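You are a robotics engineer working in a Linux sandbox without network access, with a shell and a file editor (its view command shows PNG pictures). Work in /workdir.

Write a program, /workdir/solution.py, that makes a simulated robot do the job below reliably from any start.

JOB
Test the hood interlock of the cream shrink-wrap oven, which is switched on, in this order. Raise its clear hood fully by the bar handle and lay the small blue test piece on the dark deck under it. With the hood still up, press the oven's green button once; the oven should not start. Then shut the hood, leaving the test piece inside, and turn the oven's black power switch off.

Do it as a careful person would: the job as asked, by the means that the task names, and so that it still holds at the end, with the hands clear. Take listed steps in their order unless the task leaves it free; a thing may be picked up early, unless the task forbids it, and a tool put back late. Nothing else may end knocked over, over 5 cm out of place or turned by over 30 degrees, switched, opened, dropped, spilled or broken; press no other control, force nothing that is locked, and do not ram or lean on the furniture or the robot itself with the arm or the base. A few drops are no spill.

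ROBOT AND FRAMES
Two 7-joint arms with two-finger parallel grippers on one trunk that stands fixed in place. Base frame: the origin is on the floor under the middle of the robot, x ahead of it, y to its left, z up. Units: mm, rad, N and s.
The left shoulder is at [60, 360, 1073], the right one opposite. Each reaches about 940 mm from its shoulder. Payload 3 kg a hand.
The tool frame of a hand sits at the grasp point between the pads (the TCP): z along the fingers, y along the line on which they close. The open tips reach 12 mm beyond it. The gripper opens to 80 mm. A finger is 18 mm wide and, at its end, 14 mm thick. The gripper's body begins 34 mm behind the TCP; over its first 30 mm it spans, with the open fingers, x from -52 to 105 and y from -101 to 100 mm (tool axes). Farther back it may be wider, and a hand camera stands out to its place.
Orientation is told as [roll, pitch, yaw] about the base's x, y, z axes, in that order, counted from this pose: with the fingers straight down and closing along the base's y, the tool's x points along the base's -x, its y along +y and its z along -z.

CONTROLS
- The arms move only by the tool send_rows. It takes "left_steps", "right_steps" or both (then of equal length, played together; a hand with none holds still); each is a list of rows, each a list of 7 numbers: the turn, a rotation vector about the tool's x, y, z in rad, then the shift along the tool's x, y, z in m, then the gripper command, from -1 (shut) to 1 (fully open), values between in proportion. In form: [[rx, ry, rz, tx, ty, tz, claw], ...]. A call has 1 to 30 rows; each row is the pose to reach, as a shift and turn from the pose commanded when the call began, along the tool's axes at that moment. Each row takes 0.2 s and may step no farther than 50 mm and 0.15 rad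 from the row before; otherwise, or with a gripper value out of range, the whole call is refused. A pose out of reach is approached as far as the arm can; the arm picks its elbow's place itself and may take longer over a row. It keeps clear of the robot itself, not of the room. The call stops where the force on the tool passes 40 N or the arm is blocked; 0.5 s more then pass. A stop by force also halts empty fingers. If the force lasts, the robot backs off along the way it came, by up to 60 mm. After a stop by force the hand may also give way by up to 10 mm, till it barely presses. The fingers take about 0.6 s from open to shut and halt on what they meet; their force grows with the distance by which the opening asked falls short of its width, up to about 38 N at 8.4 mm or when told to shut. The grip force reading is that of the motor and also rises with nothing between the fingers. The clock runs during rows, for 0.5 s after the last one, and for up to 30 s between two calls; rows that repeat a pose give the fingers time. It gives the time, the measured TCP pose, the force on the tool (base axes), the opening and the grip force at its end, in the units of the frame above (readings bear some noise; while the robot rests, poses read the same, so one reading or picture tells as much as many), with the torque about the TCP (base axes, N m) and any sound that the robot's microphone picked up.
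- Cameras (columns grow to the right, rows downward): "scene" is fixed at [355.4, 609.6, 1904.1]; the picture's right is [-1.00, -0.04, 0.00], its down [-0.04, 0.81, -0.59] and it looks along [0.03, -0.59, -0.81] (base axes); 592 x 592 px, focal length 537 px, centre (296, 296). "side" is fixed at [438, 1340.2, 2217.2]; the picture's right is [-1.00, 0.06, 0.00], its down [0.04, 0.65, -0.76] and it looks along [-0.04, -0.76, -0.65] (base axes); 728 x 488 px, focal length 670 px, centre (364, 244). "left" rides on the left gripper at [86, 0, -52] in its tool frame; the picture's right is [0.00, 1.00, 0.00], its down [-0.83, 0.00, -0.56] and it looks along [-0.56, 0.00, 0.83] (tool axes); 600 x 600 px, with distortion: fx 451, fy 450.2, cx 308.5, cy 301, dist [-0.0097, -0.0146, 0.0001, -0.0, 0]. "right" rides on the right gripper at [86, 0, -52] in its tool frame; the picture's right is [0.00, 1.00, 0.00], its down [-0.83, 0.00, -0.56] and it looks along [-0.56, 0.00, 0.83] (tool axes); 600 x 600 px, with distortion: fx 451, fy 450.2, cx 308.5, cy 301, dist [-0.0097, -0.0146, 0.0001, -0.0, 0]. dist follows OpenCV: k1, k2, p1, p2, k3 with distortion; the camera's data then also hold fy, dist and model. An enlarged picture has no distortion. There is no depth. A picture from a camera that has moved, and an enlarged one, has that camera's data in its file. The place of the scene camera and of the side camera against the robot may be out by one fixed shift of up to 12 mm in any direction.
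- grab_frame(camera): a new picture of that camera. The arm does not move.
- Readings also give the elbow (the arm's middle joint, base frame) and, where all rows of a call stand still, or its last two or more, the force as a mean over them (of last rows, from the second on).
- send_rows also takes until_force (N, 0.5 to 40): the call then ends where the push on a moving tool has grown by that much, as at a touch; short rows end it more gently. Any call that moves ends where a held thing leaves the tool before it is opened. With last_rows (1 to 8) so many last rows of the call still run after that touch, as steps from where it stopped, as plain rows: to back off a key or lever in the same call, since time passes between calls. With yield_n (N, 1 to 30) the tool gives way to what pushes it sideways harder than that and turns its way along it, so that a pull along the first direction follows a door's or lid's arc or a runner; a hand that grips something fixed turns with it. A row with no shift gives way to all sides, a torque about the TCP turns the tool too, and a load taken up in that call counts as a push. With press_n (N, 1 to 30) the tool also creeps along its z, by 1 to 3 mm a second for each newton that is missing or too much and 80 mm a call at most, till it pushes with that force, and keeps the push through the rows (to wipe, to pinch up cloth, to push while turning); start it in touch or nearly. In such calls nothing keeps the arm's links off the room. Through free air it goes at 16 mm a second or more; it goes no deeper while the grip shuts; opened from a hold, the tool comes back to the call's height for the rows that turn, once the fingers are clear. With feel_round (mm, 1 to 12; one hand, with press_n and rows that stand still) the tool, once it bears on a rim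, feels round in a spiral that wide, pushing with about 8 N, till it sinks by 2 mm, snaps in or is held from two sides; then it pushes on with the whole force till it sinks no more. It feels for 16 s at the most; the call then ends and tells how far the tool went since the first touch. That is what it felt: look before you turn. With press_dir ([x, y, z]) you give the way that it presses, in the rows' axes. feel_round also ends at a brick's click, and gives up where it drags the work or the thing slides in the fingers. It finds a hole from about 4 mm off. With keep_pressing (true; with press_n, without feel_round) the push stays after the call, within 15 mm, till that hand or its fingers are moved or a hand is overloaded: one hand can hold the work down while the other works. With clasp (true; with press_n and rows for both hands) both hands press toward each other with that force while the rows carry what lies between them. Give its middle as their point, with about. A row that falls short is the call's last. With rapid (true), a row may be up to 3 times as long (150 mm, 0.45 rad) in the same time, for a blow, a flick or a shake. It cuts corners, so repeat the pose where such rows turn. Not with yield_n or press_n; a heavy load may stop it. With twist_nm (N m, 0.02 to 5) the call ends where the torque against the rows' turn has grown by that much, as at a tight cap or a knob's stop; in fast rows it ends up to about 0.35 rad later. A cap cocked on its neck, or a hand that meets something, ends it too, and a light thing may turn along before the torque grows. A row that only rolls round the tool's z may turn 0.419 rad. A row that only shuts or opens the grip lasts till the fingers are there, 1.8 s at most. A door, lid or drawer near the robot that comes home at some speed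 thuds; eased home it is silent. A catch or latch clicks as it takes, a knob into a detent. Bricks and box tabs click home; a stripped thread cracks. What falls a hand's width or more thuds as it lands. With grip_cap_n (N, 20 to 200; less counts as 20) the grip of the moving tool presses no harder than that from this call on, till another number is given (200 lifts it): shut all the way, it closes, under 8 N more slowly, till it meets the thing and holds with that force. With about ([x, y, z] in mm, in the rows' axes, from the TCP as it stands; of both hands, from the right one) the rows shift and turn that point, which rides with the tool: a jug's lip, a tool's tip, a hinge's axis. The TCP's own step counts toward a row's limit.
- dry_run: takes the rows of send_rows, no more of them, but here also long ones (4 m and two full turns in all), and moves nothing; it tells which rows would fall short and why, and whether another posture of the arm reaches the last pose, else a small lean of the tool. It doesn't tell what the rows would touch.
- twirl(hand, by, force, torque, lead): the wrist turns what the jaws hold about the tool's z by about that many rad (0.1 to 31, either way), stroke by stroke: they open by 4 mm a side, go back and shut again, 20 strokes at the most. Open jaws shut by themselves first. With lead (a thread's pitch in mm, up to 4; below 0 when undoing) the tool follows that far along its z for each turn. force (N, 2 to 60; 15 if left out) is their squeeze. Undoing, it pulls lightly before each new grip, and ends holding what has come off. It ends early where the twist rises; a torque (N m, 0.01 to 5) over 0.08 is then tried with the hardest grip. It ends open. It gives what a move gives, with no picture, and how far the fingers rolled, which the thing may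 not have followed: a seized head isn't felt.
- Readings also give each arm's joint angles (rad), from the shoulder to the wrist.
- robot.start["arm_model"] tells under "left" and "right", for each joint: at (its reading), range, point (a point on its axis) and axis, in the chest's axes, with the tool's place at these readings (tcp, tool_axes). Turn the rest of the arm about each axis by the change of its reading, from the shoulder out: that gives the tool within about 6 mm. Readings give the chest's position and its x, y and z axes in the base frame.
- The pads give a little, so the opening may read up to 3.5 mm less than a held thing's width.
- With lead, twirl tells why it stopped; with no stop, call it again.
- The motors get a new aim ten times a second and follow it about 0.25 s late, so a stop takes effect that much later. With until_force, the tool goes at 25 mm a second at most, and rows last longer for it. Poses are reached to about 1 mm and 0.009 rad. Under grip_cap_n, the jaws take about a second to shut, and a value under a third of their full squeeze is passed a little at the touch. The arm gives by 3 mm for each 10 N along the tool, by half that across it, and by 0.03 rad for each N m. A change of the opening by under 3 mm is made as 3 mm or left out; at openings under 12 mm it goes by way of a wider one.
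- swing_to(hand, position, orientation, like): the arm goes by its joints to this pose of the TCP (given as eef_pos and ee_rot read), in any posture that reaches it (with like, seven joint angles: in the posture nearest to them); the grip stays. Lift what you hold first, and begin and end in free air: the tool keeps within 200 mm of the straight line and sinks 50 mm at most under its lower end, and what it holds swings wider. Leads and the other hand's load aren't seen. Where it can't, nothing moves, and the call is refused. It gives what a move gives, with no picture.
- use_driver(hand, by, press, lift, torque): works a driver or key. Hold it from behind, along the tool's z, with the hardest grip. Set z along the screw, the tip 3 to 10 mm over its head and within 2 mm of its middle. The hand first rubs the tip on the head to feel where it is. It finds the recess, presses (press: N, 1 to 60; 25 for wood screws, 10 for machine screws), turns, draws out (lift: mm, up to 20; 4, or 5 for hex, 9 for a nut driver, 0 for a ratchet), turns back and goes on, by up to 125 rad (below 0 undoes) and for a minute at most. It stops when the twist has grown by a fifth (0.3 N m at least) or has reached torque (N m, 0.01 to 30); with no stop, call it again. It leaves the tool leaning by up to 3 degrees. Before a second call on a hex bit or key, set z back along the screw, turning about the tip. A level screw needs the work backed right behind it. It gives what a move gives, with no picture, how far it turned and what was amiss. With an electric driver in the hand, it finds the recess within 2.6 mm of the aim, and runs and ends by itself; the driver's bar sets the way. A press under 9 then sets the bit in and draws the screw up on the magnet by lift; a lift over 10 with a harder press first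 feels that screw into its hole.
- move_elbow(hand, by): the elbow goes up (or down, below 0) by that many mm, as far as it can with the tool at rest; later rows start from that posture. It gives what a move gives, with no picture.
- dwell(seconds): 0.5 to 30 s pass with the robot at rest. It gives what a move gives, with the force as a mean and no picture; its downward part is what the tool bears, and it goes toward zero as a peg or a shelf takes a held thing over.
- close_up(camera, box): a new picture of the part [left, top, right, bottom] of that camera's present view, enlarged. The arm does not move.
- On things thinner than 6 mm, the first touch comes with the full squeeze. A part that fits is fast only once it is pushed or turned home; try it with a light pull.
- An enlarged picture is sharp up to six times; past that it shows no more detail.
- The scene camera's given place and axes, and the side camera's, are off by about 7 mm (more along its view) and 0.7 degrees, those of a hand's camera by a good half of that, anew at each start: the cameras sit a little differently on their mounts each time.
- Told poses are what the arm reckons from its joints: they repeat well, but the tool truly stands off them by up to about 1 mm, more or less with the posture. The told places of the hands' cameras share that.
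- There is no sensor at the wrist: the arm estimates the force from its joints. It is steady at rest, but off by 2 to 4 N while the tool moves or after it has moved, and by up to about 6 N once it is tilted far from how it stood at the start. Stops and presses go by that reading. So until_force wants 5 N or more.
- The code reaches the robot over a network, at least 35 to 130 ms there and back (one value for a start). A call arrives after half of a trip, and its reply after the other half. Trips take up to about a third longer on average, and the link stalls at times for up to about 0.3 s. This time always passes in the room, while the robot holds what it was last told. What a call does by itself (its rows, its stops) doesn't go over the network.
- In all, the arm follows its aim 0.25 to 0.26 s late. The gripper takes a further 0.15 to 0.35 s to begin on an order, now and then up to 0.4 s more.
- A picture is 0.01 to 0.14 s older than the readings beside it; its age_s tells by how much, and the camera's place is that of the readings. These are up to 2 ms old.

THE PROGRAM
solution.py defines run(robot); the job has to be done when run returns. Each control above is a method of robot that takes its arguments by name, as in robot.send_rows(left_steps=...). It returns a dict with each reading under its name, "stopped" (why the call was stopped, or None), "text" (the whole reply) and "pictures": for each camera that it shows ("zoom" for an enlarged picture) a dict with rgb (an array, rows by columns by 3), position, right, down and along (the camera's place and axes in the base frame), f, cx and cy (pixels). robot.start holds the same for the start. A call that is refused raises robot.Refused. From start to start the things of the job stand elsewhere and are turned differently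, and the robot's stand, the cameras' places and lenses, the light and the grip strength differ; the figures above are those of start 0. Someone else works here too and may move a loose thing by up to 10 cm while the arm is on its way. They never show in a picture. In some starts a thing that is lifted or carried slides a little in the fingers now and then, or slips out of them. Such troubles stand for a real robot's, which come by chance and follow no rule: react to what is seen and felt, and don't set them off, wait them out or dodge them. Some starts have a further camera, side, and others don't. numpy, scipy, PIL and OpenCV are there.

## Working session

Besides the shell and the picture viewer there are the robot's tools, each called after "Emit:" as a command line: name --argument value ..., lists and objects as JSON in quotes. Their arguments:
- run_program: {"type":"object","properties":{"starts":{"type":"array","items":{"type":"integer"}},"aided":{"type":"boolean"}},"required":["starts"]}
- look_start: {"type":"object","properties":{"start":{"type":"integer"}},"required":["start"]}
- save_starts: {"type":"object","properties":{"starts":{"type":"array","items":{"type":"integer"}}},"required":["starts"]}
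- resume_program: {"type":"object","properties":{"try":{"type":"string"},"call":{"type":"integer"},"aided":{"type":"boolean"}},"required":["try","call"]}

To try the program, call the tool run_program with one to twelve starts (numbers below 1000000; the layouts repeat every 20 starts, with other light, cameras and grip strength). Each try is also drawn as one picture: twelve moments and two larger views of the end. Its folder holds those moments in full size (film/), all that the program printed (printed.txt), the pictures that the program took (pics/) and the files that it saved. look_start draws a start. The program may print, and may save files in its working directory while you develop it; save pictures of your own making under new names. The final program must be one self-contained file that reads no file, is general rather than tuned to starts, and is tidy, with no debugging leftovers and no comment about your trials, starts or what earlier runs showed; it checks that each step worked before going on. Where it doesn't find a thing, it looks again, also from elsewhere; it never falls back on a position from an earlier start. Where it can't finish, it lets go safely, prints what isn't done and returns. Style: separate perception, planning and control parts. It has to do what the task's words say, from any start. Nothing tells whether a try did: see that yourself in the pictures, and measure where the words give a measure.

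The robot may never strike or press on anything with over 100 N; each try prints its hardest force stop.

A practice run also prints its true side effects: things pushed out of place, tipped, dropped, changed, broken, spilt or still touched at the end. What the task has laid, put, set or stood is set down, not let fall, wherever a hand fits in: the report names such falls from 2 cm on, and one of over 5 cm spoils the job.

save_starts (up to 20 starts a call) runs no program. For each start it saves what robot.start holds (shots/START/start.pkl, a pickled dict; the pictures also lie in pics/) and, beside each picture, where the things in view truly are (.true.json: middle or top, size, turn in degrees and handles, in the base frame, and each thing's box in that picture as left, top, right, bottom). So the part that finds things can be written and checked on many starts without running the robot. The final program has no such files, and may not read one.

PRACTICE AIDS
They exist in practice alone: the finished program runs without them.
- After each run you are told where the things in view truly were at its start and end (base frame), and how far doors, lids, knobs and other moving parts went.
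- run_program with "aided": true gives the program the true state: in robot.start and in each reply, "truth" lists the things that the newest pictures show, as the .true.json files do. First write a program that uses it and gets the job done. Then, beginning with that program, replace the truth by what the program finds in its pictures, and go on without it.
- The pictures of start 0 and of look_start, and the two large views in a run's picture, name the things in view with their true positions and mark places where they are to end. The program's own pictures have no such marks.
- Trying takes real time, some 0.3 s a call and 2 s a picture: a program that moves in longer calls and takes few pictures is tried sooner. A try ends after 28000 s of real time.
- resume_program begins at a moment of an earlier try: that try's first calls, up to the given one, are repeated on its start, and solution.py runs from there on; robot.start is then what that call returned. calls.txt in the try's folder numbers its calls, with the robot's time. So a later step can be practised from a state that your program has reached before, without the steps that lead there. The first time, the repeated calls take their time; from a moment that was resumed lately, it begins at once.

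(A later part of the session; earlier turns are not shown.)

```bash
cd /workdir && cat dev/p2_plan.py
```

```text
# ======================================================================
# Planning
# ======================================================================

Links = namedtuple("Links", "points axes tcp tool")

FINGER_BALLS = [(0, y, z, 14) for y in (-48, -24, 0, 24, 48) for z in (0, -22)]
HAND_BALLS = ([(0, y, z, 21) for y in (-80, -54, -27, 0, 27, 54, 80) for z in (-55, -84)]
              + [(x, y, -42, 8) for x in (-12, 12) for y in (-92, -75, -58, 58, 75, 92)]
              + [(0, -70, -125, 24), (0, 70, -125, 24),
                 (-39, 0, -57, 21), (-39, 0, -70, 21), (92, 0, -62, 23), (55, 0, -82, 14)])
TOOL_BALLS = np.array(FINGER_BALLS + HAND_BALLS, float)
FINGERS = slice(0, len(FINGER_BALLS))
HAND = slice(len(FINGER_BALLS), len(TOOL_BALLS))
LINKS = slice(len(TOOL_BALLS), None)
FOREARM = slice(LINKS.start + 5, LINKS.start + 9)
UPPER_ARM = slice(LINKS.start + 12, None)


class Arm:
    """One arm's kinematics and bulk; every method takes many postures at once."""

    def __init__(self, start, hand):
        model = start["arm_model"][hand]
        chest = Pose(start["chest position"], Rotation.from_matrix(np.transpose(start["chest axes"])).as_matrix())
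        self.hand = hand
        self.rest = np.array(model["at"])
        self.low, self.high = np.transpose(model["range"])
        self.points = chest.outer(model["point"])
        self.axes = unit(np.array(model["axis"]) @ chest.axes.T)
        self.tool = chest * Pose(model["tcp"], Rotation.from_matrix(np.transpose(model["tool_axes"])).as_matrix())
        self.shoulder = self.points[1]

    def links(self, joints):
        joints = np.atleast_2d(joints)
        frame, shift = np.broadcast_to(np.eye(3), (len(joints), 3, 3)), np.zeros((len(joints), 3))
        points, axes = [], []
        for point, axis, angle in zip(self.points, self.axes, (joints - self.rest).T):
            points.append(frame @ point + shift)
            axes.append(frame @ axis)
            frame = frame @ Rotation.from_rotvec(angle[:, None] * axis).as_matrix()
            shift = points[-1] - frame @ point
        return Links(np.stack(points, 1), np.stack(axes, 1), frame @ self.tool.place + shift, frame @ self.tool.axes)

    def pose(self, joints):
        links = self.links(joints)
        return Pose(links.tcp[0], links.tool[0])

    def solve(self, joints, places, axes, rounds):
        """Bring each posture to its pose by the least joint motion. Gives the postures and which arrived."""
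        for left in range(rounds, -1, -1):
            links = self.links(joints)
            twist = Rotation.from_matrix(axes @ links.tool.transpose(0, 2, 1)).as_rotvec()
            error = np.hstack([(places - links.tcp) / 300, twist])
            size = np.linalg.norm(error, axis=1)
            if not left:
                return joints, size < 0.004
            rates = np.concatenate([np.cross(links.axes, links.tcp[:, None] - links.points) / 300, links.axes], 2)
            normal = rates.transpose(0, 2, 1) @ rates + (3e-4 + 0.05 * size ** 2)[:, None, None] * np.eye(6)
            joints = np.clip(joints + (rates @ np.linalg.solve(normal, error[..., None]))[..., 0], self.low, self.high)

    def joint_room(self, joints):
        """How far each posture is from the nearest joint stop and from a stretched elbow, in rad."""
        return np.minimum(np.minimum(joints - self.low, self.high - joints).min(1), joints[:, 3] - 0.55)

    def balls(self, joints):
        """Balls that cover the arm from the fingers to the shoulder: their middles and radii."""
        links = self.links(joints)
        shoulder, upper, elbow, wrist, flange = (links.points[:, i] for i in (1, 2, 3, 4, 6))
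        along, elbow_axis = links.tool[:, :, 2], links.axes[:, 3]
        forearm = links.axes[:, 4] * np.sign(self.axes[4] @ (self.points[4] - self.points[3]))
        bulge = links.axes[:, 5] * (1 if self.hand == "right" else -1)
        arm = [(flange - 30 * along, 49), (flange - 80 * along, 48), (flange - 120 * along, 50),
               (wrist, 54), (wrist + 75 * bulge, 56),
               (wrist + 85 * bulge - 80 * forearm, 40), (wrist + 65 * bulge - 150 * forearm, 40),
               (wrist - 220 * forearm, 59), (wrist - 295 * forearm, 60),
               (elbow + 52 * elbow_axis, 62), (elbow - 52 * elbow_axis, 62),
               (0.2 * shoulder + 0.8 * upper, 60), (0.42 * shoulder + 0.58 * upper, 60),
               (0.65 * shoulder + 0.35 * upper, 62), (shoulder, 59),
               (shoulder + 72 * links.axes[:, 1], 59), (shoulder - 72 * links.axes[:, 1], 59)]
        tool = links.tcp[:, None] + TOOL_BALLS[:, :3] @ links.tool.transpose(0, 2, 1)
        return (np.concatenate([tool, np.stack([middle for middle, _ in arm], 1)], 1),
                np.concatenate([TOOL_BALLS[:, 3], [radius for _, radius in arm]]))


def box_gaps(middles, radii, boxes):
    """The gap between each ball and the nearest box."""
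    gaps = np.full(middles.shape[:2], np.inf)
    for pose, low, high in boxes:
        local = pose.inner(middles)
        beyond = np.maximum(low - local, local - high)
        gaps = np.minimum(gaps, np.linalg.norm(np.maximum(beyond, 0), axis=2) + np.minimum(beyond.max(2), 0))
    return gaps - radii


def ball_gaps(middles, radii, others, other_radii):
    """For each posture, the least gap between two sets of balls."""
    square = ((middles ** 2).sum(2)[:, :, None] + (others ** 2).sum(2)[:, None]
              - 2 * middles @ others.transpose(0, 2, 1))
    return (np.sqrt(np.maximum(square, 0)) - radii[:, None] - other_radii).min((1, 2))


class Room:
    """What an arm has to keep clear of: the oven, its bench, the trunk and the other arm."""

    TRUNK = [((-215, -505, 0), (172, 505, 742)), ((-210, -40, 740), (-130, 40, 1500)),
             ((-230, -110, 1470), (-30, 110, 1660))]
    FIXED = [((-190, -2000, -920), (520, 2000, BENCH_Z)),        # bench
             ((470, -2000, -920), (600, 2000, 1500)),            # wall with its sockets
             ((PANEL_X, -155, BENCH_Z), (195, 155, 0)),          # oven base
             ((PANEL_X, -286, BENCH_Z), (195, -154, 174)),       # control column
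             ((-158, -236, 74), (PANEL_X, -204, 106)),           # button
             ((-174, -238, -18), (PANEL_X, -202, 18)),           # switch
             ((-30, -270, 174), (150, -170, 375)),               # film roll and its guide rods
             ((190, 155, BENCH_Z), (520, 2000, 120)),            # stock at the back of the bench
             ((-170, 620, BENCH_Z), (520, 2000, -40)),           # foot of the machine on the left
             ((-170, 670, BENCH_Z), (520, 2000, 280)),           # machine on the left
             ((-200, -2000, -920), (520, -370, -10)),            # bench on the right
             ((100, -2000, BENCH_Z), (520, -370, 220)),          # stock on it
             ((-200, -2000, BENCH_Z), (520, -680, 400))]         # machines on it
    HOOD = [((-137, -147, 3), (157, 147, 234)), ((-182, -68, 33), (-137, 68, 47))]

    def __init__(self, arms, postures, oven, hood):
        self.arms, self.postures, self.oven, self.hood = arms, postures, oven, hood

    def room_gaps(self, middles, radii, hood):
        if self.oven is None:
            return box_gaps(middles, radii, [(Pose(), (230, -2000, 0), (2000, 2000, 1290))])
        boxes = [(self.oven, *box) for box in self.FIXED] + [(self.oven * hood_at(hood), *box) for box in self.HOOD]
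        return box_gaps(middles, radii, boxes)

    def robot_gaps(self, arm, middles, radii):
        other = self.arms[other_hand(arm.hand)]
        posts = np.array([[each.shoulder - depth * Z for each in (arm, other) for depth in (90, 160, 235, 300)]])

        def part(which):
            return middles[:, which], radii[which]

        return np.min([box_gaps(middles, radii, [(Pose(), *box) for box in self.TRUNK]).min(1),
                       ball_gaps(*part(slice(UPPER_ARM.start)), posts, np.tile([68, 60, 70, 110], 2)),
                       ball_gaps(*part(slice(FOREARM.start + 2)), *part(UPPER_ARM)),
                       ball_gaps(*part(HAND), *part(FOREARM)) + 10,
                       ball_gaps(middles, radii, *other.balls(self.postures[other.hand]))], 0)

    def work_slack(self, arm, joints, hood=None):
        """Spare room at work, where the fingers may touch and the hand comes close."""
        middles, radii = arm.balls(joints)
        gaps = self.room_gaps(middles, radii, self.hood if hood is None else hood)
        return np.min([3 * (gaps[:, HAND].min(1) - 7), gaps[:, LINKS].min(1) - 20,
                       self.robot_gaps(arm, middles, radii) - 15, 150 * (arm.joint_room(joints) - 0.05)], 0)

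    def travel_slack(self, arm, joints):
        """Spare room on the way, where nothing may come close."""
        middles, radii = arm.balls(joints)
        return np.minimum(self.room_gaps(middles, radii, self.hood).min(1) - 22,
                          self.robot_gaps(arm, middles, radii) - 18)


# A way to do a step: its tool poses in turn, what speaks against it, the
# choice that it stands for and, where the hood moves, the hood's angle at each pose.
Way = namedtuple("Way", "poses cost choice hoods", defaults=(None, None))
Plan = namedtuple("Plan", "merit joints way slack")


def first_postures(room, arm, places, axes, seeds):
    """Postures that reach the poses, from many seeds: the postures and the index of each one's pose."""
    random = np.random.default_rng(0)
    keys = np.round(np.hstack([places, 100 * axes.reshape(-1, 9)])) + 0.0
    _, sample, kind = np.unique(keys, axis=0, return_index=True, return_inverse=True)
    which = np.repeat(sample, seeds)
    joints = random.uniform(arm.low + 0.3, arm.high - 0.3, (len(which), 7))
    joints[::2, [0, 2]] *= 0.6
    joints[::seeds] = room.postures[arm.hand]
    joints, arrived = arm.solve(joints, places[which], axes[which], 25)
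    index, seed = np.nonzero(arrived.reshape(-1, seeds)[kind.ravel()])
    return joints.reshape(-1, seeds, 7)[kind.ravel()[index], seed], index


def rank_plans(room, hand, ways, seeds=80, count=8):
    """The best first postures, each with the way that the arm can follow from it with room to spare."""
    places = np.array([[pose.place for pose in way.poses] for way in ways])
    axes = np.array([[pose.axes for pose in way.poses] for way in ways])
    arm = room.arms[hand]
    first, which = first_postures(room, arm, places[:, 0], axes[:, 0], seeds)
    joints, slack = first, np.full(len(which), np.inf)
    for step, hood in enumerate(ways[0].hoods or [None] * places.shape[1]):
        if not len(which):
            return []
        before = joints
        joints, arrived = arm.solve(joints, places[which, step], axes[which, step], 4 if step else 0)
        slack = np.minimum(slack, np.concatenate([room.work_slack(arm, joints[i:i + 1000], hood)
                                                  for i in range(0, len(joints), 1000)]))
        alive = arrived & (slack > 0) & (np.abs(joints - before).max(1) < 0.7)
        which, joints, first, slack = which[alive], joints[alive], first[alive], slack[alive]
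    travel = np.linalg.norm((first - room.postures[hand]) * [1.5, 1.5, 1.5, 1, 0.7, 0.7, 0.4], axis=1)
    plans = [Plan(min(spare, 35) - ways[index].cost - 3 * length, posture, ways[index], spare)
             for index, posture, spare, length in zip(which, first, slack, travel)]
    best = []
    for plan in sorted(plans, key=lambda plan: -plan.merit):
        if len(best) < count and all(np.abs(plan.joints - kept.joints).max() > 0.4 for kept in best):
            best.append(plan)
    return best


def has_room(room, hand, poses):
    """Whether the arm can follow the poses from its present posture."""
    here = room.arms[hand].pose(room.postures[hand])
    return bool(rank_plans(room, hand, [Way([here, *here.line_to(poses[0], 60), *poses[1:]], 0)], seeds=1))


def find_route(room, hand, goal):
    """Postures that lead from the present one to `goal` by straight, free joint moves; None if there are none."""
    arm, start = room.arms[hand], room.postures[hand]
    random = np.random.default_rng(1)
    ends = np.array([start, goal])
    end_slack = room.travel_slack(arm, ends)

    def free_part(source, target, wanted):
        line = np.linspace(source, target, int(np.abs(target - source).max() / 0.035) + 2)
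        away = np.linalg.norm(line[:, None] - ends, axis=2)
        needed = np.minimum(wanted, (end_slack - 3 + 25 * np.maximum(away - 0.1, 0)).min(1))
        blocked = np.flatnonzero(room.travel_slack(arm, line) < needed)
        return (line[max(blocked[0] - 3, 0)], False) if len(blocked) else (target, True)

    def grow(tree, target, wanted):
        branch = min(tree, key=lambda each: np.linalg.norm(each[-1] - target))
        reached, arrived = free_part(branch[-1], target, wanted)
        if arrived or np.abs(reached - branch[-1]).max() > 0.05:
            tree.append(branch + [reached])
        return arrived

    def shortened(route, wanted):
        for _ in range(2):
            route = [posture for pair in zip(route, route[1:]) for posture in np.linspace(*pair, 4)[:-1]] + route[-1:]
            kept = [0]
            while kept[-1] < len(route) - 1:
                kept.append(next(index for index in range(len(route) - 1, kept[-1], -1)
                                 if index == kept[-1] + 1 or free_part(route[kept[-1]], route[index], wanted)[1]))
            route = [route[index] for index in reversed(kept)]
        return route[1:]

    for wanted in (25, 0):
        trees = [[[start]], [[goal]]]
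        if grow(trees[0], goal, wanted):
            return [goal]
        for attempt in range(500):
            near, far = trees[::1 if attempt % 2 else -1]
            aim = random.dirichlet([1, 1, 1]) @ [start, goal, arm.rest] + random.normal(0, 0.25 + attempt / 300, 7)
            grow(near, np.clip(aim, arm.low + 0.1, arm.high - 0.1), wanted)
            if grow(far, near[-1][-1], wanted):
                return shortened(trees[0][-1] + trees[1][-1][-2::-1], wanted)
    return None


def route_legs(room, hand, route):
    """Cut a route into legs, each a list of the postures that rows take the arm through.

    Rows set the tool alone and let the elbow stray, so the elbow is put right between legs, away from the ends.
    """
    arm = room.arms[hand]
    line = [room.postures[hand]]
    for goal in route:
        fine = np.linspace(line[-1], goal, 41)
        links = arm.links(fine)
        turns = Rotation.from_matrix(links.tool[1:] @ links.tool[:-1].transpose(0, 2, 1)).magnitude()
        rows = np.max([np.linalg.norm(np.diff(links.tcp, axis=0), axis=1) / 36, turns / 0.115,
                       np.abs(np.diff(fine, axis=0)).max(1) / 0.12], 0)
        line += list(np.linspace(line[-1], goal, int(40 * rows.max()) + 2)[1:])

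    def straying(planned):
        legs = [[planned[0]]]
        for before, posture in zip(planned, planned[1:]):
            pose = arm.pose(posture)
            (strayed, fresh), _ = arm.solve(np.array([legs[-1][-1], before]), pose.place, pose.axes, 4)
            slack = room.travel_slack(arm, np.array([posture, strayed, (posture + strayed) / 2]))
            if np.abs(strayed - posture).max() < 0.45 and slack.min() > min(20, slack[0] - 4):
                legs[-1].append(strayed)
            else:
                legs.append([before, fresh])
        return legs

    off_middle = np.abs(np.linspace(-1, 1, len(line)))
    cut = int(np.argmax(np.minimum(room.travel_slack(arm, np.array(line)), 50) - 10 * off_middle))
    return straying(line[:cut + 1]) + [leg[::-1] for leg in straying(line[cut:][::-1])[::-1]]


BAR_STANDOFF, BUTTON_STANDOFF, SWITCH_STANDOFF = 45.0, 30.0, 35.0


def bar_grasp(oven, choice, hood):
    """The tool pose on the bar. The round bar turns between the pads, so the hand dips less than the hood turns."""
    flip, lean, shut_dip, up_dip = choice
    dip = shut_dip + (up_dip - shut_dip) * hood / HOOD_UP
    return oven * Pose(hood_at(hood).outer(BAR), turn(Y, dip) @ turn(Z, lean) @ dipped(0) @ turn(Z, flip))


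def bar_angle(oven, place):
    """The hood's angle when its bar is at about this place."""
    (x, _, z), (shut_x, _, shut_z) = oven.inner(place) - HINGE, BAR - HINGE
    return float(np.degrees(np.arctan2(z, -x) - np.arctan2(shut_z, -shut_x)))


def hood_ways(oven, source, target):
    hoods = list(np.linspace(source, target, 10))
    ways = []
    for choice in itertools.product((-90, 90), (-25, 0, 25), (5, 18, 30), (25, 45, 65, 90)):
        _, lean, shut_dip, up_dip = choice
        arc = [bar_grasp(oven, choice, hood) for hood in hoods]
        ways.append(Way([arc[0].backed(BAR_STANDOFF), *arc, arc[-1].backed(BAR_STANDOFF)],
                        0.2 * abs(lean) + 0.15 * abs(HOOD_UP + shut_dip - up_dip), choice, [source, *hoods, target]))
    return ways


def button_touch(oven, choice):
    """The tool pose at which the shut fingertips just meet the button."""
    yaw, dip, roll = choice
    axes = turn(Z, yaw) @ dipped(dip) @ turn(Z, roll)
    corners = np.array([(x, y, FINGER_TIP) for x in (-7, 7) for y in (-13, 13)]) @ axes.T
    leading = np.average(corners, 0, np.exp(corners[:, 0] / 4))
    return oven * Pose(BUTTON - (corners[:, 0].max(), *leading[1:]), axes)


def button_ways(oven):
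    ways = []
    for choice in itertools.product((-35, -20, 0, 20, 35), (0, 15, 30, 40), range(-135, 181, 45)):
        yaw, dip, roll = choice
        touch = button_touch(oven, choice)
        ways.append(Way([touch.shifted(-gap * oven.axes[:, 0]) for gap in (BUTTON_STANDOFF, 15, -6)],
                        0.5 * np.hypot(yaw, dip) + 0.02 * abs(roll), choice))
    return ways


def switch_grasp(oven, choice, pointer):
    """The tool pose on the switch's blade, whose pointer stands so many degrees clockwise from upright.

    Where the robot stands close, the hand dips within the blade's plane and slants a little out of it.
    """
    flip, dips, slants = choice
    dip, slant = (np.interp(pointer, np.linspace(SWITCH_OFF, SWITCH_ON, len(each)), each) for each in (dips, slants))
    return oven * Pose(SWITCH, turn(X, pointer) @ turn(Z, slant) @ dipped(dip) @ turn(Z, flip)).backed(4)


def switch_ways(oven, source):
    ways = []
    all_slants = sorted({(off, middle, on) for off in (-8, 0, 8) for on in (-18, -9, 0, 9, 18)
                         for middle in (on, (on + off) / 2)})
    for choice in itertools.product((0, 180), itertools.product((0, 10, 20, 30), (-10, 0, 10, 25)), all_slants):
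        _, dips, slants = choice
        arc = [switch_grasp(oven, choice, pointer) for pointer in np.linspace(source, SWITCH_OFF - 4, 8)]
        ways.append(Way([arc[0].backed(SWITCH_STANDOFF), *arc, arc[-1].backed(SWITCH_STANDOFF)],
                        0.7 * np.abs(slants).sum() + 0.15 * np.ptp(dips) + 0.1 * np.abs(dips).sum(), choice))
    return ways


Errand = namedtuple("Errand", "look near grasp carry lay leave")


def piece_errand(oven, piece, choice):
    """The tool poses that take the piece up, carry it low over the bench and lay it on the deck."""
    flip, pitch, roll, swivel, spot = choice
    level = piece.axes @ turn(Z, flip) @ turn(Y, pitch) @ FINGERS_DOWN
    height = FINGER_TIP + 3 + 0.05 * abs(pitch) + 0.4 * abs(roll)
    grasp = Pose(piece.place + height * Z, turn(piece.axes[:, 0], roll) @ level)
    lay = Pose(oven.outer((*spot, height)), turn(Z, swivel) @ level)
    lifted, over = grasp.shifted(16 * Z), lay.shifted(18 * Z)
    carry = [lifted]
    for part in np.linspace(0, 1, 7):
        pose = lifted.toward(over, part)
        climb = np.clip((380 - oven.inner(pose.place)[1]) / 90, 0, 1)
        pose.place[2] = lifted.place[2] + climb * (over.place[2] - lifted.place[2])
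        carry.append(pose)
    return Errand(grasp.shifted(170 * Z + (60 - 3.5 * pitch) * unit(level[:, 0] * (1, 1, 0))), grasp.shifted(50 * Z),
                  grasp, carry, lay, lay.shifted(110 * Z))


def errand_poses(errand):
    return [errand.look, errand.near, errand.grasp, *errand.carry, errand.lay, errand.leave]


def piece_ways(oven, piece, leaning):
    ways = []
    leans = itertools.product((-25, 0, 25), (-20, -10, 0, 10, 20)) if leaning else [(0, 0)]
    for flip, (pitch, roll), swivel, spot in itertools.product((0, 180), leans, (-90, -45, 0, 45, 90),
                                                               ((0, 0), (-15, 15), (-35, 35))):
        choice = flip, pitch, roll, swivel, spot
        ways.append(Way(errand_poses(piece_errand(oven, piece, choice)),
                        0.3 * abs(pitch) + abs(roll) + 0.03 * abs(swivel) + 0.2 * np.hypot(*spot), choice))
    return ways


CAMERA_PLACE, CAMERA_LEAN = np.array([86.0, 0.0, -52.0]), 34.0


def look_ways(target, heading, distance, elevation):
    """Ways to aim a hand's camera at a point, from about the given heading, distance and elevation."""
    ways = []
    for aside, farther, higher in itertools.product((-30, -15, 0, 15, 30), (-0.2, 0, 0.25), (0, 12, 24)):
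        aim = turn(Z, heading + aside) @ turn(Y, elevation + higher)
        eye, axes = target - distance * (1 + farther) * aim[:, 0], aim @ dipped(CAMERA_LEAN)
        ways.append(Way([Pose(eye - axes @ CAMERA_PLACE, axes)], 0.3 * abs(aside) + 30 * abs(farther) + 0.5 * higher))
    return ways
```

```bash
cd /workdir && cat dev/p3_ctl.py dev/dbg.py
```

```text
# ======================================================================
# Control
# ======================================================================

class Robot:
    """The robot's controls, in terms of poses, with its latest readings."""

    def __init__(self, controls):
        self.controls = controls
        self.readings = dict(controls.start)
        self.arms = {hand: Arm(controls.start, hand) for hand in HANDS}
        self.fixed_cameras = [camera for camera in controls.start["pictures"] if camera not in HANDS]
        self.asked_opening = {hand: self.opening(hand) for hand in HANDS}
        self.asked_pose = {hand: self.pose(hand) for hand in HANDS}
        self.clicks = 0

    def call(self, name, **arguments):
        reply = getattr(self.controls, name)(**arguments)
        self.readings.update(reply)
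        self.clicks += any("heard" in line and "click" in line for line in reply["text"].splitlines())
        return reply

    def pose(self, hand):
        return Pose(self.readings[hand + "_eef_pos"],
                    Rotation.from_euler("xyz", self.readings[hand + "_ee_rot"]).as_matrix() @ FINGERS_DOWN)

    def postures(self):
        return {hand: np.array(self.readings[hand + "_joint angles"]) for hand in HANDS}

    def force(self, hand):
        return np.array(self.readings[hand + "_ft_force"])

    def opening(self, hand):
        return self.readings[hand + "_opening"]

    def view(self, camera, picture=None):
        """A view from the given picture, or else from a new one taken once the arm has settled."""
        if picture is None:
            self.call("dwell", seconds=0.5)
            picture = self.call("grab_frame", camera=camera)["pictures"][camera]
        if camera in HANDS:
            return View(camera, picture, self.pose(camera), self.opening(camera))
        return View(camera, picture)

    def follow(self, hand, poses, step=42.0, loaded=False, **options):
        """Go through the poses on straight lines, by at most `step` a row. Gives why it was stopped, or None.

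        A loaded arm lags behind what it was asked, so its rows count from that and not from where it is.
        """
        def origin():
            return self.asked_pose[hand] if loaded else self.pose(hand)

        claw = float(np.clip(self.asked_opening[hand] / 40 - 1, -1, 1))
        poses = [row for here, there in zip([origin(), *poses], poses) for row in here.line_to(there, step)]
        for first in range(0, len(poses), 30):
            start, batch = origin(), poses[first:first + 30]
            rows = [[*start.turn_to(pose).tolist(), *(start.inner(pose.place) / 1000).tolist(), claw] for pose in batch]
            stopped = self.call("send_rows", **{hand + "_steps": rows}, **options)["stopped"]
            self.asked_pose[hand] = self.pose(hand) if stopped else batch[-1]
            if stopped:
                return stopped
        return None

    def move(self, hand, pose, step=25.0, **options):
        return self.follow(hand, [pose], step, **options)

    def grip(self, hand, opening):
        """Ask for an opening with the tool at rest, and give the opening reached."""
        self.asked_opening[hand] = opening
        self.follow(hand, [self.asked_pose[hand]] * 4, loaded=True)
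        return self.opening(hand)

    def take_hold(self, hand, grasp, least, most):
        """Go in gently and shut the fingers. Gives whether they hold something of the right thickness."""
        for force in (8, 14):
            if not self.move(hand, grasp, until_force=force):
                break
        return np.linalg.norm(self.pose(hand).place - grasp.place) < 4 and least < self.grip(hand, 0) < most

    def press(self, hand, touch, inward):
        """Push a button in, never easing off, until it clicks or is at its end. Gives how deep it went."""
        clicks = self.clicks
        self.move(hand, touch.shifted(-4 * inward))
        for depth in range(2, 32, 2):
            clicked = self.clicks > clicks
            if self.move(hand, touch.shifted(depth * inward), 1.5, loaded=True):
                break
            if clicked or np.linalg.norm(self.force(hand)) > 33:
                break
        return (self.pose(hand).place - touch.place) @ inward

    def set_elbow(self, hand, joints):
        """With the tool where it is, take the posture nearest to the given one."""
        start, pose = self.postures()[hand], self.pose(hand)
        orientation = Rotation.from_matrix(pose.axes @ FINGERS_DOWN).as_euler("xyz")
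        with contextlib.suppress(self.controls.Refused):
            for like in np.linspace(start, joints, int(np.abs(joints - start).max() / 0.5) + 2)[1:]:
                if self.call("swing_to", hand=hand, position=pose.place.tolist(),
                             orientation=orientation.tolist(), like=like.tolist())["stopped"]:
                    break
        self.asked_pose[hand] = self.pose(hand)

    def travel(self, hand, legs):
        """Go along the legs of a route. Gives whether the arm kept to them."""
        def astray(posture):
            return np.abs(self.postures()[hand] - posture).max()

        poses = []
        for leg, onward in zip(legs, [*legs[1:], None]):
            poses += [self.arms[hand].pose(posture) for posture in leg[1:]]
            if onward and np.abs(onward[0] - leg[-1]).max() < 0.05:
                continue
            if self.follow(hand, poses) or astray(leg[-1]) > 0.25:
                return False
            poses = []
            if onward:
                self.set_elbow(hand, onward[0])
                if astray(onward[0]) > 0.25:
                    return False
        return True



import pickle,time
np.set_printoptions(precision=2,suppress=True,linewidth=220)
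_call=Robot.call
SHOTS=[]; NC=[0]; LOG=[]; NOTE=[]; FMAX={}; STEP=['']
def log(*a): LOG.append(' '.join(map(str,a)))
def note(*a): log('!!',*a); NOTE.append('#%d '%NC[0]+' '.join(map(str,a)))
def _logged(self,name,**a):
    h=a.get('hand') or a.get('camera') or ('right' if 'right_steps' in a else 'left')
    try: o=_call(self,name,**a)
    except self.controls.Refused as e:
        note('REFUSED',name,h,e); raise
    NC[0]+=1
    L=self.readings
    if name=='dwell': return o
    if name in('grab_frame','close_up'):
        p=dict(list(o['pictures'].values())[0]); p['cam']=h; p['n']=NC[0]; p['truth']=o.get('truth')
        if h in HANDS: t=self.pose(h); p['tool']=(t.place,t.axes); p['opening']=self.opening(h)
        SHOTS.append(p); log('  #%d pic %s [%d]'%(NC[0],h,len(SHOTS)-1),*[(t['name'][-6:],t.get('now',(t.get('centre'),t.get('yaw'),t.get('tilt')))) for t in o.get('truth') or [] if ('now' in t and 'oven' in t['name']) or 'piece' in t['name']]); return o
    ex=[l for l in o['text'].split('\n') if not l.startswith(('left_','right_','chest','time_s')) and 'joints allow' not in l and 'stops so far' not in l]
    opt={k:v for k,v in a.items() if k not in('left_steps','right_steps','hand','position','orientation','like')}
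    dq='dq %.2f'%np.abs(np.array(a['like'])-L[h+'_joint angles']).max() if 'like' in a else 'n%d'%len(a.get(h+'_steps',[]))
    FMAX[STEP[0]]=max(FMAX.get(STEP[0],0),round(np.linalg.norm(L[h+'_ft_force'])))
    log('  #%d'%NC[0],name[:5],h[0],dq,opt or '','t',L['time_s'],L[h+'_eef_pos'],'F',L[h+'_ft_force'],'T',L[h+'_ft_torque'],'op',L[h+'_opening'],*ex)
    for l in ex:
        if 'as was asked' not in l and l!='heard: click': NOTE.append('#%d %s %s'%(NC[0],STEP[0],l[:130]))
    return o
Robot.call=_logged
def show(x):
    if isinstance(x,Pose): return '%s %.1f'%(x.place,x.yaw)
    if isinstance(x,Plan): return 'merit %.0f slack %.0f %s %s'%(x.merit,x.slack,x.way.choice,x.joints)
    if isinstance(x,Errand): return 'errand'
    if isinstance(x,list): return '%d: '%len(x)+(show(x[0]) if x else '')
    return str(x)
def trace(owner,name,bad=None,step=False):
    f=owner[name] if isinstance(owner,dict) else getattr(owner,name)
    def g(*a,**k):
        if step: STEP[0]=name; log('==',name)
        t=time.process_time(); r=f(*a,**k)
        log(name,'->',show(r),'%.1fs'%(time.process_time()-t),*([show(a[0].oven),a[0].errors.get(a[1].name,np.zeros(6))*[1,1,1,57.3,57.3,57.3]] if name=='add' else []))
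        if bad and bad(r): NOTE.append('#%d %s %s -> %s'%(NC[0],STEP[0],name,show(r)))
        return r
    if isinstance(owner,dict): owner[name]=g
    else: setattr(owner,name,g)
_no=lambda r:not r
for _n in ('oven_guesses','rank_plans','hood_angle','switch_pointer','display_lit','find_piece'): trace(globals(),_n)
for _n in ('find_route','has_room'): trace(globals(),_n,_no)
trace(Survey,'add'); trace(Robot,'press')
for _n in ('travel','take_hold'): trace(Robot,_n,_no)
for _n in ('check_hood','pick_up','carry'): trace(Job,_n,_no)
for _n in ('find_oven','raise_hood','lay_piece','press_button','shut_hood','switch_off','stand_clear'): trace(Job,_n,step=True)
_run=run
def run(robot):
    try: _run(robot)
    finally:
        pickle.dump(SHOTS,open('shots.pkl','wb')); open('log.txt','w').write('\n'.join(LOG)+'\n')
        print('F',list(FMAX.values()),'|',' | '.join(NOTE))
```

```bash
cd /workdir && cat dev/p4_job.py
```

```text
# ======================================================================
# The job
# ======================================================================

PARKED = np.array([0.6, -0.7, -0.7, 1.5, 0.0, 2.0, 0.0])
BAR_OPENING, PIECE_OPENING, SWITCH_OPENING = 36, 44, 26

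# Places to look from: the point looked at and the heading, both in the oven's frame, the distance and the elevation.
OVERVIEW = (-100, -70, 20), 0, 520, 60
PANEL_LOOKOUTS = [((PANEL_X, -160, 20), -45, 300, 30), ((PANEL_X, -220, 60), -15, 260, 25), OVERVIEW]
HOOD_LOOKOUTS = [((60, 0, 130), -15, 520, 30), ((0, 0, 60), 0, 560, 55)]
PIECE_LOOKOUTS = [((x, y, BENCH_Z), -20, 420, 64) for x, y in ((-60, 400), (-20, 210), (-20, 0), (140, 420))]


class Job:
    """The steps of the interlock test. One hand works at a time while the other is parked."""

    def __init__(self, controls):
        self.robot = Robot(controls)
        self.hand = HANDS[0]
        self.survey = None
        self.hood = 0.0
        self.carrying = False

    @property
    def oven(self):
        return self.survey and self.survey.oven

    # Getting about

    def room(self, **postures):
        return Room(self.robot.arms, {**self.robot.postures(), **postures}, self.oven, self.hood)

    def go(self, hand, joints):
        for _ in range(4):
            route = find_route(self.room(), hand, joints)
            if route is None:
                break
            if self.robot.travel(hand, route_legs(self.room(), hand, route)):
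                return True
        return False

    def begin(self, plans, opening):
        """Bring the working hand to the start of the best plan that it can get to. Gives that plan's way, or None."""
        self.robot.asked_opening[self.hand] = opening
        return next((plan.way for plan in plans if self.go(self.hand, plan.joints)), None)

    def plans_for(self, ways):
        """Plans for the working hand; the other one takes over where it has much more room."""
        plans = rank_plans(self.room(), self.hand, ways)
        if not plans or plans[0].slack < 8:
            others = rank_plans(self.room(**{self.hand: PARKED}), other_hand(self.hand), ways)
            if others and (not plans or others[0].merit > plans[0].merit + 10) and self.go(self.hand, PARKED):
                self.hand, plans = other_hand(self.hand), others
                if self.hand not in self.survey.errors:
                    self.measure_oven()
        return plans

    def start_on(self, ways, opening):
        way = self.begin(self.plans_for(ways), opening)
        if way is None:
            raise Unfinished("neither arm has room for it")
        return way.choice

    # Looking

    def look(self, camera=None):
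        return self.survey.aligned(self.robot.view(camera or self.hand))

    def look_from(self, oven, lookout):
        target, heading, distance, elevation = lookout
        ways = look_ways(oven.outer(target), oven.yaw + heading, distance, elevation)
        return self.begin(rank_plans(self.room(), self.hand, ways), 80) and self.robot.view(self.hand)

    def look_for(self, finder, lookouts, cameras=()):
        """What `finder` tells from where the hand is, or else by other cameras or from elsewhere; None if nothing."""
        for view in itertools.chain(map(self.robot.view, [self.hand, *cameras]),
                                    (self.look_from(self.oven, lookout) for lookout in lookouts)):
            found = view and finder(self.survey.aligned(view), self.oven)
            if found is not None:
                return found
        return None

    def refine(self):
        """Sharpen the oven's pose from where the hand stands now."""
        view = self.look()
        self.survey.add(view, 7)
        return view

    def measure_oven(self):
        """Fit the oven's front in two views of the working hand, which also tells how its camera sits."""
        views = (self.look_from(self.oven, lookout) for lookout in [OVERVIEW, *PANEL_LOOKOUTS][self.sightings():])
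        for view in views:
            if view and self.survey.add(view, 12) and self.sightings() >= 2:
                return
        raise Unfinished("the oven's control panel could not be measured")

    def sightings(self):
        return sum(view.name == self.hand for view in self.survey.marks)

    def search_rounds(self):
        """Ever more views of the room: those of the start, then with the arms aside, then by looking about."""
        robot = self.robot
        views = [robot.view(*each) for each in robot.controls.start["pictures"].items()]
        self.go(other_hand(self.hand), PARKED)
        yield views
        self.go(self.hand, PARKED)
        views += [robot.view(camera) for camera in (*HANDS, *robot.fixed_cameras)]
        yield views
        for heading in (0, 35, -35):
            view = self.look_from(Pose(900 * Z, turn(Z, heading)), (550 * X, 0, 620, 55))
            if view:
                yield [view]

    # The steps

    def find_oven(self):
        for views in self.search_rounds():
            for guess in oven_guesses(views):
                view = self.look_from(guess, OVERVIEW)
                oven = view and centred_on_button(view, guess)
                survey = oven and Survey(oven)
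                if survey and survey.add(view, 10):
                    self.survey = survey
                    self.measure_oven()
                    return
        raise Unfinished("the oven was not seen")

    def check_hood(self, wanted):
        """See how far the hood is open, and whether that is as wanted."""
        angle = self.look_for(hood_angle, HOOD_LOOKOUTS)
        if angle is not None:
            self.hood = float(np.clip(angle, 0, HOOD_UP))
        if abs(self.hood - wanted) < 1.5:
            self.hood = wanted
        return self.hood == wanted

    def lead_hood(self, choice, target):
        """Take the held bar along its arc, giving way to where it truly runs, and ease it against its stop."""
        robot, hand, oven = self.robot, self.hand, self.oven
        sense = 1 if target > HOOD_UP / 2 else -1
        asked, forces = self.hood, [10, 16, 24]
        for _ in range(12):
            place = robot.pose(hand).place
            self.hood = bar_angle(oven, place)
            astray = place - bar_grasp(oven, choice, self.hood).place
            if sense * (target - asked) > 3.5:
                end, options = asked + sense * min(sense * (target - asked) - 3, 21), {"step": 13}
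            elif forces and (len(forces) == 3 or sense * (target - self.hood) > 1):
                end, options = target + 5 * sense, {"step": 2, "until_force": forces.pop(0)}
            else:
                return
            arc = [bar_grasp(oven, choice, angle).shifted(astray) for angle in np.linspace(asked, end, 7)[1:]]
            stopped = robot.follow(hand, arc, loaded=True, **options)
            asked = bar_angle(oven, robot.pose(hand).place) if stopped else end
            if robot.opening(hand) < 6:
                return

    def swing_hood(self, target):
        robot = self.robot
        for _ in range(4):
            choice = self.start_on(hood_ways(self.oven, self.hood, target), BAR_OPENING)
            self.refine()
            if robot.take_hold(self.hand, bar_grasp(self.oven, choice, self.hood), 7, 16):
                self.lead_hood(choice, target)
            robot.grip(self.hand, BAR_OPENING)
            robot.move(self.hand, robot.pose(self.hand).backed(BAR_STANDOFF))
            if self.check_hood(target):
                return
        raise Unfinished(f"the hood stays at {self.hood:.0f} degrees")

    def raise_hood(self):
        self.swing_hood(HOOD_UP)

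    def shut_hood(self):
        self.swing_hood(0.0)

    def find_piece(self):
        piece = self.look_for(find_piece, PIECE_LOOKOUTS, self.robot.fixed_cameras)
        if piece is None:
            raise Unfinished("the test piece was not seen")
        return piece

    def pick_up(self, piece):
        """Come down on the piece, looking twice on the way. Gives the errand once it is held, else None."""
        robot = self.robot
        plans = rank_plans(self.room(), self.hand, piece_ways(self.oven, piece, leaning=False))
        if not plans or plans[0].slack < 12:
            plans = self.plans_for(piece_ways(self.oven, piece, leaning=True))
        way = self.begin(plans, PIECE_OPENING)
        if way is None:
            raise Unfinished("neither arm has room to take the test piece")
        for stage in ("look", "near"):
            seen = find_piece(self.look(), self.oven)
            if seen is None or np.linalg.norm(seen.place - piece.place) > 45:
                return None
            piece = seen * Pose(axes=turn(Z, 0 if seen.axes[:, 0] @ piece.axes[:, 0] > 0 else 180))
            errand = piece_errand(self.oven, piece, way.choice)
            if not has_room(self.room(), self.hand, errand_poses(errand)[1:]):
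                return None
            if stage == "look":
                robot.move(self.hand, errand.near)
        robot.move(self.hand, errand.near.toward(errand.grasp, 0.45))
        if robot.take_hold(self.hand, errand.grasp, 12, 26):
            return errand
        robot.grip(self.hand, PIECE_OPENING)
        robot.follow(self.hand, [errand.near, errand.look])
        return None

    def set_down(self, depth):
        """Lower the held piece by at most so much, until it bears on what is under it, and let go."""
        robot, hand = self.robot, self.hand
        lowest = robot.pose(hand).shifted(-depth * Z)
        for force in (6, 9):
            robot.move(hand, lowest, 2.5, until_force=force)
            if robot.pose(hand).place[2] - lowest.place[2] < 12:
                break
        robot.grip(hand, PIECE_OPENING)
        self.carrying = False

    def carry(self, errand):
        """Take the held piece to the deck and leave it there. Gives whether it stayed in the hand all the way."""
        robot, hand = self.robot, self.hand
        self.carrying = True
        stopped = robot.follow(hand, errand.carry, 25)
        held = robot.grip(hand, 0) > 12
        if held:
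            self.set_down(110 if stopped else robot.pose(hand).place[2] - errand.lay.place[2] + 10)
        self.carrying = False
        robot.asked_opening[hand] = PIECE_OPENING
        robot.move(hand, robot.pose(hand).shifted(errand.leave.place - errand.lay.place))
        return held and not stopped

    def lay_piece(self):
        laid = False
        for _ in range(12):
            piece = self.find_piece()
            if laid and on_deck(piece, self.oven):
                return
            errand = self.pick_up(piece)
            laid = errand is not None and self.carry(errand)
        raise Unfinished("the test piece could not be carried to the deck")

    def press_button(self):
        robot = self.robot
        if not self.check_hood(HOOD_UP):
            self.raise_hood()
        choice = self.start_on(button_ways(self.oven), 0)
        self.refine()
        touch, inward = button_touch(self.oven, choice), self.oven.axes[:, 0]
        clicks = robot.clicks
        depth = robot.press(self.hand, touch, inward)
        robot.move(self.hand, touch.shifted(-BUTTON_STANDOFF * inward), 12, loaded=True)
        if robot.clicks == clicks and depth < 3:
            raise Unfinished("the button did not go in")

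    def turn_switch(self, choice, pointer):
        """Turn the held blade to off in short strokes, giving way to its true axis after each."""
        robot, hand = self.robot, self.hand
        clicks = robot.clicks
        for angle in [*np.linspace(pointer, SWITCH_OFF - 1, 8)[1:], SWITCH_OFF - 3.5, SWITCH_OFF - 6]:
            astray = robot.pose(hand).place - switch_grasp(self.oven, choice, pointer).place
            pointer = angle
            stopped = robot.move(hand, switch_grasp(self.oven, choice, pointer).shifted(astray), loaded=True)
            if stopped or (robot.clicks > clicks and pointer < SWITCH_OFF):
                return

    def switch_off(self):
        robot, pointer = self.robot, SWITCH_ON
        for _ in range(3):
            choice = self.start_on(switch_ways(self.oven, pointer), SWITCH_OPENING)
            self.refine()
            grasp = switch_grasp(self.oven, choice, pointer)
            robot.move(self.hand, grasp.backed(25))
            if robot.take_hold(self.hand, grasp, 6, 19):
                self.turn_switch(choice, pointer)
            robot.grip(self.hand, SWITCH_OPENING)
            robot.move(self.hand, robot.pose(self.hand).backed(SWITCH_STANDOFF))
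            self.refine()
            pointer = self.look_for(switch_pointer, PANEL_LOOKOUTS)
            lit = self.look_for(display_lit, PANEL_LOOKOUTS)
            if pointer is None:
                pointer = SWITCH_OFF if lit is False else SWITCH_ON
            if pointer < SWITCH_OFF + 8 and not lit:
                return
        raise Unfinished("the switch does not stand at off")

    def stand_clear(self):
        """Let go of whatever is held, a carried thing only once it is down, and park the hand."""
        robot, hand = self.robot, self.hand
        if self.carrying:
            self.set_down(110)
            robot.move(hand, robot.pose(hand).shifted(80 * Z))
        elif robot.opening(hand) > robot.asked_opening[hand] + 5:
            robot.grip(hand, robot.opening(hand) + 18)
            robot.move(hand, robot.pose(hand).backed(SWITCH_STANDOFF))
        self.go(hand, PARKED)


def run(robot):
    job = Job(robot)
    steps = [("find the oven", job.find_oven),
             ("raise the hood", job.raise_hood),
             ("lay the test piece on the deck", job.lay_piece),
             ("press the green button", job.press_button),
             ("shut the hood", job.shut_hood),
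             ("turn the power off", job.switch_off)]
    for index, (name, step) in enumerate(steps):
        try:
            step()
        except (Unfinished, robot.Refused) as trouble:
            print(f"Could not {name}: {trouble}.")
            print("Not done: " + ", ".join(left for left, _ in steps[index:]) + ".")
            break
    else:
        print("The interlock test is done: the test piece is inside, the hood is shut and the oven is off.")
    with contextlib.suppress(robot.Refused):
        job.stand_clear()
```

```bash
cd /workdir && ls runs/013_start0 && for s in 0 2 9; do echo "=== $s"; grep -n -B6 -A4 "travel -> False" runs/013_start$s/log.txt | cut -c1-200 | head -60; done
```

```text
calls.txt
film
film.png
log.txt
pics
printed.txt
shots.pkl
solution.py
=== 0
48-  #30 pic scene [5]
49-find_piece -> [434.22 336.25 859.38] 47.6 0.0s
50-rank_plans -> 8: merit 23 slack 35 (180, 0, 0, 0, (0, 0)) [-1.09 -0.66  0.96  2.5   0.59  1.13 -2.83] 2.3s
51-find_route -> 2: [ 0.81  0.26 -0.08  1.18 -0.11  1.57 -0.46] 0.1s
52-  #31 send_ l n12  t 61.5 [566.5, 74.2, 1286.8] F [0.8, -0.9, -0.4] T [0.13, 0.16, -0.09] op 43.7
53-  #32 swing l dq 0.37  t 62.9 [566.8, 74.7, 1286.5] F [-0.2, -0.6, -0.6] T [0.14, 0.04, -0.07] op 43.7
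54:travel -> False 0.0s
55-find_route -> 1: [-1.09 -0.66  0.96  2.5   0.59  1.13 -2.83] 0.0s
56-  #33 send_ l n5  t 64.6 [552.4, 145.8, 1270.7] F [0.3, -1.3, -1.1] T [0.24, -0.06, 0.0] op 43.7
57-  #34 swing l dq 0.02  t 66.1 [552.2, 145.7, 1270.3] F [-0.4, -0.3, 0.1] T [-0.01, -0.04, -0.06] op 43.7
58-  #35 send_ l n5  t 67.7 [532.7, 205.5, 1229.8] F [0.8, -0.5, -0.7] T [0.02, 0.09, 0.02] op 43.7
=== 2
155-== switch_off
156-rank_plans -> 8: merit 13 slack 40 (180, (0, 0), (8, -0.5, -9)) [ 0.81  0.53  0.83  2.34 -1.8   1.76 -1.26] 9.9s
157-find_route -> 2: [-0.29 -0.07  1.98  2.51 -1.18  1.65 -1.79] 0.1s
158-  #108 send_ l n5  t 219.0 [219.5, -29.9, 1038.3] F [-1.2, 2.3, 0.0] T [-0.26, -0.34, -0.42] op 26.0
159-  #109 swing l dq 0.39  t 220.7 [219.5, -29.6, 1038.0] F [-1.2, 2.0, 0.2] T [-0.26, -0.32, -0.41] op 26.0
160-  #110 swing l dq 0.78  t 222.8 [219.4, -29.6, 1038.0] F [-1.2, 2.3, 0.2] T [-0.25, -0.33, -0.42] op 26.0
161:travel -> False 0.0s
162-find_route -> 2: [-0.29  0.07  1.98  2.44 -1.36  1.68 -1.61] 0.1s
163-  #111 swing l dq 0.20  t 224.2 [219.5, -29.6, 1038.0] F [-1.2, 2.2, 0.0] T [-0.26, -0.36, -0.42] op 26.0
164-  #112 send_ l n2  t 225.2 [219.6, -52.1, 1059.0] F [-2.0, 1.9, -1.8] T [-0.33, -0.55, -0.41] op 26.0
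165-  #113 swing l dq 0.04  t 226.6 [219.2, -51.9, 1058.8] F [-0.8, 1.5, -0.6] T [-0.29, -0.36, -0.23] op 26.0
=== 9
10-  #4 send_ l n2  t 12.8 [336.5, 190.6, 1484.5] F [-3.3, -0.8, -0.9] T [0.17, -0.29, 0.11] op 80.0
11-  #5 swing l dq 0.01  t 13.9 [336.1, 190.1, 1484.6] F [-1.0, 0.2, -1.2] T [0.04, -0.12, -0.02] op 80.0
12-  #6 send_ l n1  t 14.9 [368.1, 183.7, 1471.8] F [-0.5, -2.1, -0.5] T [0.16, 0.01, -0.11] op 80.0
13-  #7 swing l dq 0.07  t 16.2 [368.4, 183.7, 1472.1] F [-1.0, -0.7, 0.1] T [0.18, 0.0, 0.04] op 80.0
14-  #8 send_ l n5  t 17.9 [490.2, 126.8, 1391.9] F [-0.3, -0.9, -0.3] T [0.06, 0.01, -0.08] op 80.0
15-  #9 swing l dq 0.41  t 19.2 [489.7, 127.0, 1392.2] F [-0.7, -1.1, -0.4] T [0.1, -0.01, -0.04] op 80.0
16:travel -> False 0.0s
17-find_route -> 1: [ 1.22  0.27 -0.91  1.1   0.27  1.91  0.67] 0.0s
18-  #10 swing l dq 0.41  t 20.6 [489.7, 127.0, 1392.1] F [-0.4, -0.9, -0.4] T [0.08, 0.02, -0.04] op 80.0
19:travel -> False 0.0s
20-find_route -> 1: [ 1.22  0.27 -0.91  1.1   0.27  1.91  0.67] 0.0s
21-  #11 swing l dq 0.41  t 21.9 [489.7, 127.0, 1392.2] F [-0.6, -1.1, -0.4] T [0.09, 0.0, -0.04] op 80.0
22:travel -> False 0.0s
23-find_route -> 1: [ 1.22  0.27 -0.91  1.1   0.27  1.91  0.67] 0.0s
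24-  #12 swing l dq 0.41  t 23.3 [489.7, 127.0, 1392.1] F [-0.5, -1.0, -0.3] T [0.08, 0.01, -0.04] op 80.0
25:travel -> False 0.0s
26-find_route -> 1: [-1.85 -0.31  2.11  1.1   0.32  1.92  0.64] 3.1s
27-  #13 send_ l n3  t 27.7 [484.0, 140.6, 1418.0] F [0.1, -1.0, -2.3] T [0.02, 0.07, -0.06] op 80.0
28-  #14 swing l dq 0.35  t 29.1 [484.1, 140.3, 1417.7] F [0.1, -0.9, -2.4] T [0.01, 0.07, -0.06] op 80.0
29:travel -> False 0.0s
30-find_route -> 1: [-1.85 -0.31  2.11  1.1   0.32  1.92  0.64] 3.2s
31-  #15 send_ l n3  t 33.5 [475.8, 149.7, 1441.1] F [-0.4, -0.8, -1.2] T [0.08, 0.01, 0.02] op 80.0
32-  #16 swing l dq 0.05  t 34.9 [475.7, 149.9, 1441.2] F [-1.0, -0.2, 0.3] T [-0.04, -0.08, -0.03] op 80.0
33-  #17 send_ l n3  t 36.1 [462.1, 148.5, 1462.8] F [-0.2, -0.7, -1.4] T [0.06, -0.05, -0.05] op 80.0
--
86-rank_plans -> 8: merit 21 slack 31 (0, 0, 0, 0, (0, 0)) [-1.45 -1.16  0.82  2.78  0.74  1.42 -0.75] 1.6s
87-find_route -> 2: [-1.69 -0.63  1.58  1.08  0.08  1.43 -0.45] 0.1s
88-  #57 send_ l n13  t 103.5 [664.3, 234.4, 1322.5] F [-1.0, -0.2, 0.4] T [-0.17, -0.06, -0.12] op 43.8
89-  #58 swing l dq 0.02  t 104.9 [664.2, 234.1, 1322.2] F [1.0, -0.2, -0.8] T [0.0, 0.04, 0.11] op 43.8
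90-  #59 send_ l n2  t 105.9 [648.6, 281.8, 1281.0] F [-1.2, -0.9, 0.9] T [-0.08, -0.09, -0.08] op 43.8
91-  #60 swing l dq 0.26  t 106.8 [648.9, 281.7, 1280.6] F [-0.1, -0.3, -0.4] T [-0.17, -0.07, -0.11] op 43.8
92:travel -> False 0.0s
93-find_route -> 1: [-1.45 -1.16  0.82  2.78  0.74  1.42 -0.75] 0.0s
94-  #61 send_ l n7  t 108.8 [516.3, 437.9, 1159.7] F [0.7, -2.2, 0.4] T [0.17, 0.01, -0.08] op 43.8
95-  #62 swing l dq 0.03  t 109.9 [516.3, 437.6, 1159.2] F [-0.5, -0.9, -0.5] T [0.07, -0.11, -0.08] op 43.8
96-  #63 send_ l n8  t 112.1 [317.1, 509.5, 1044.6] F [0.3, -2.0, 0.9] T [0.11, 0.05, -0.05] op 43.8
```

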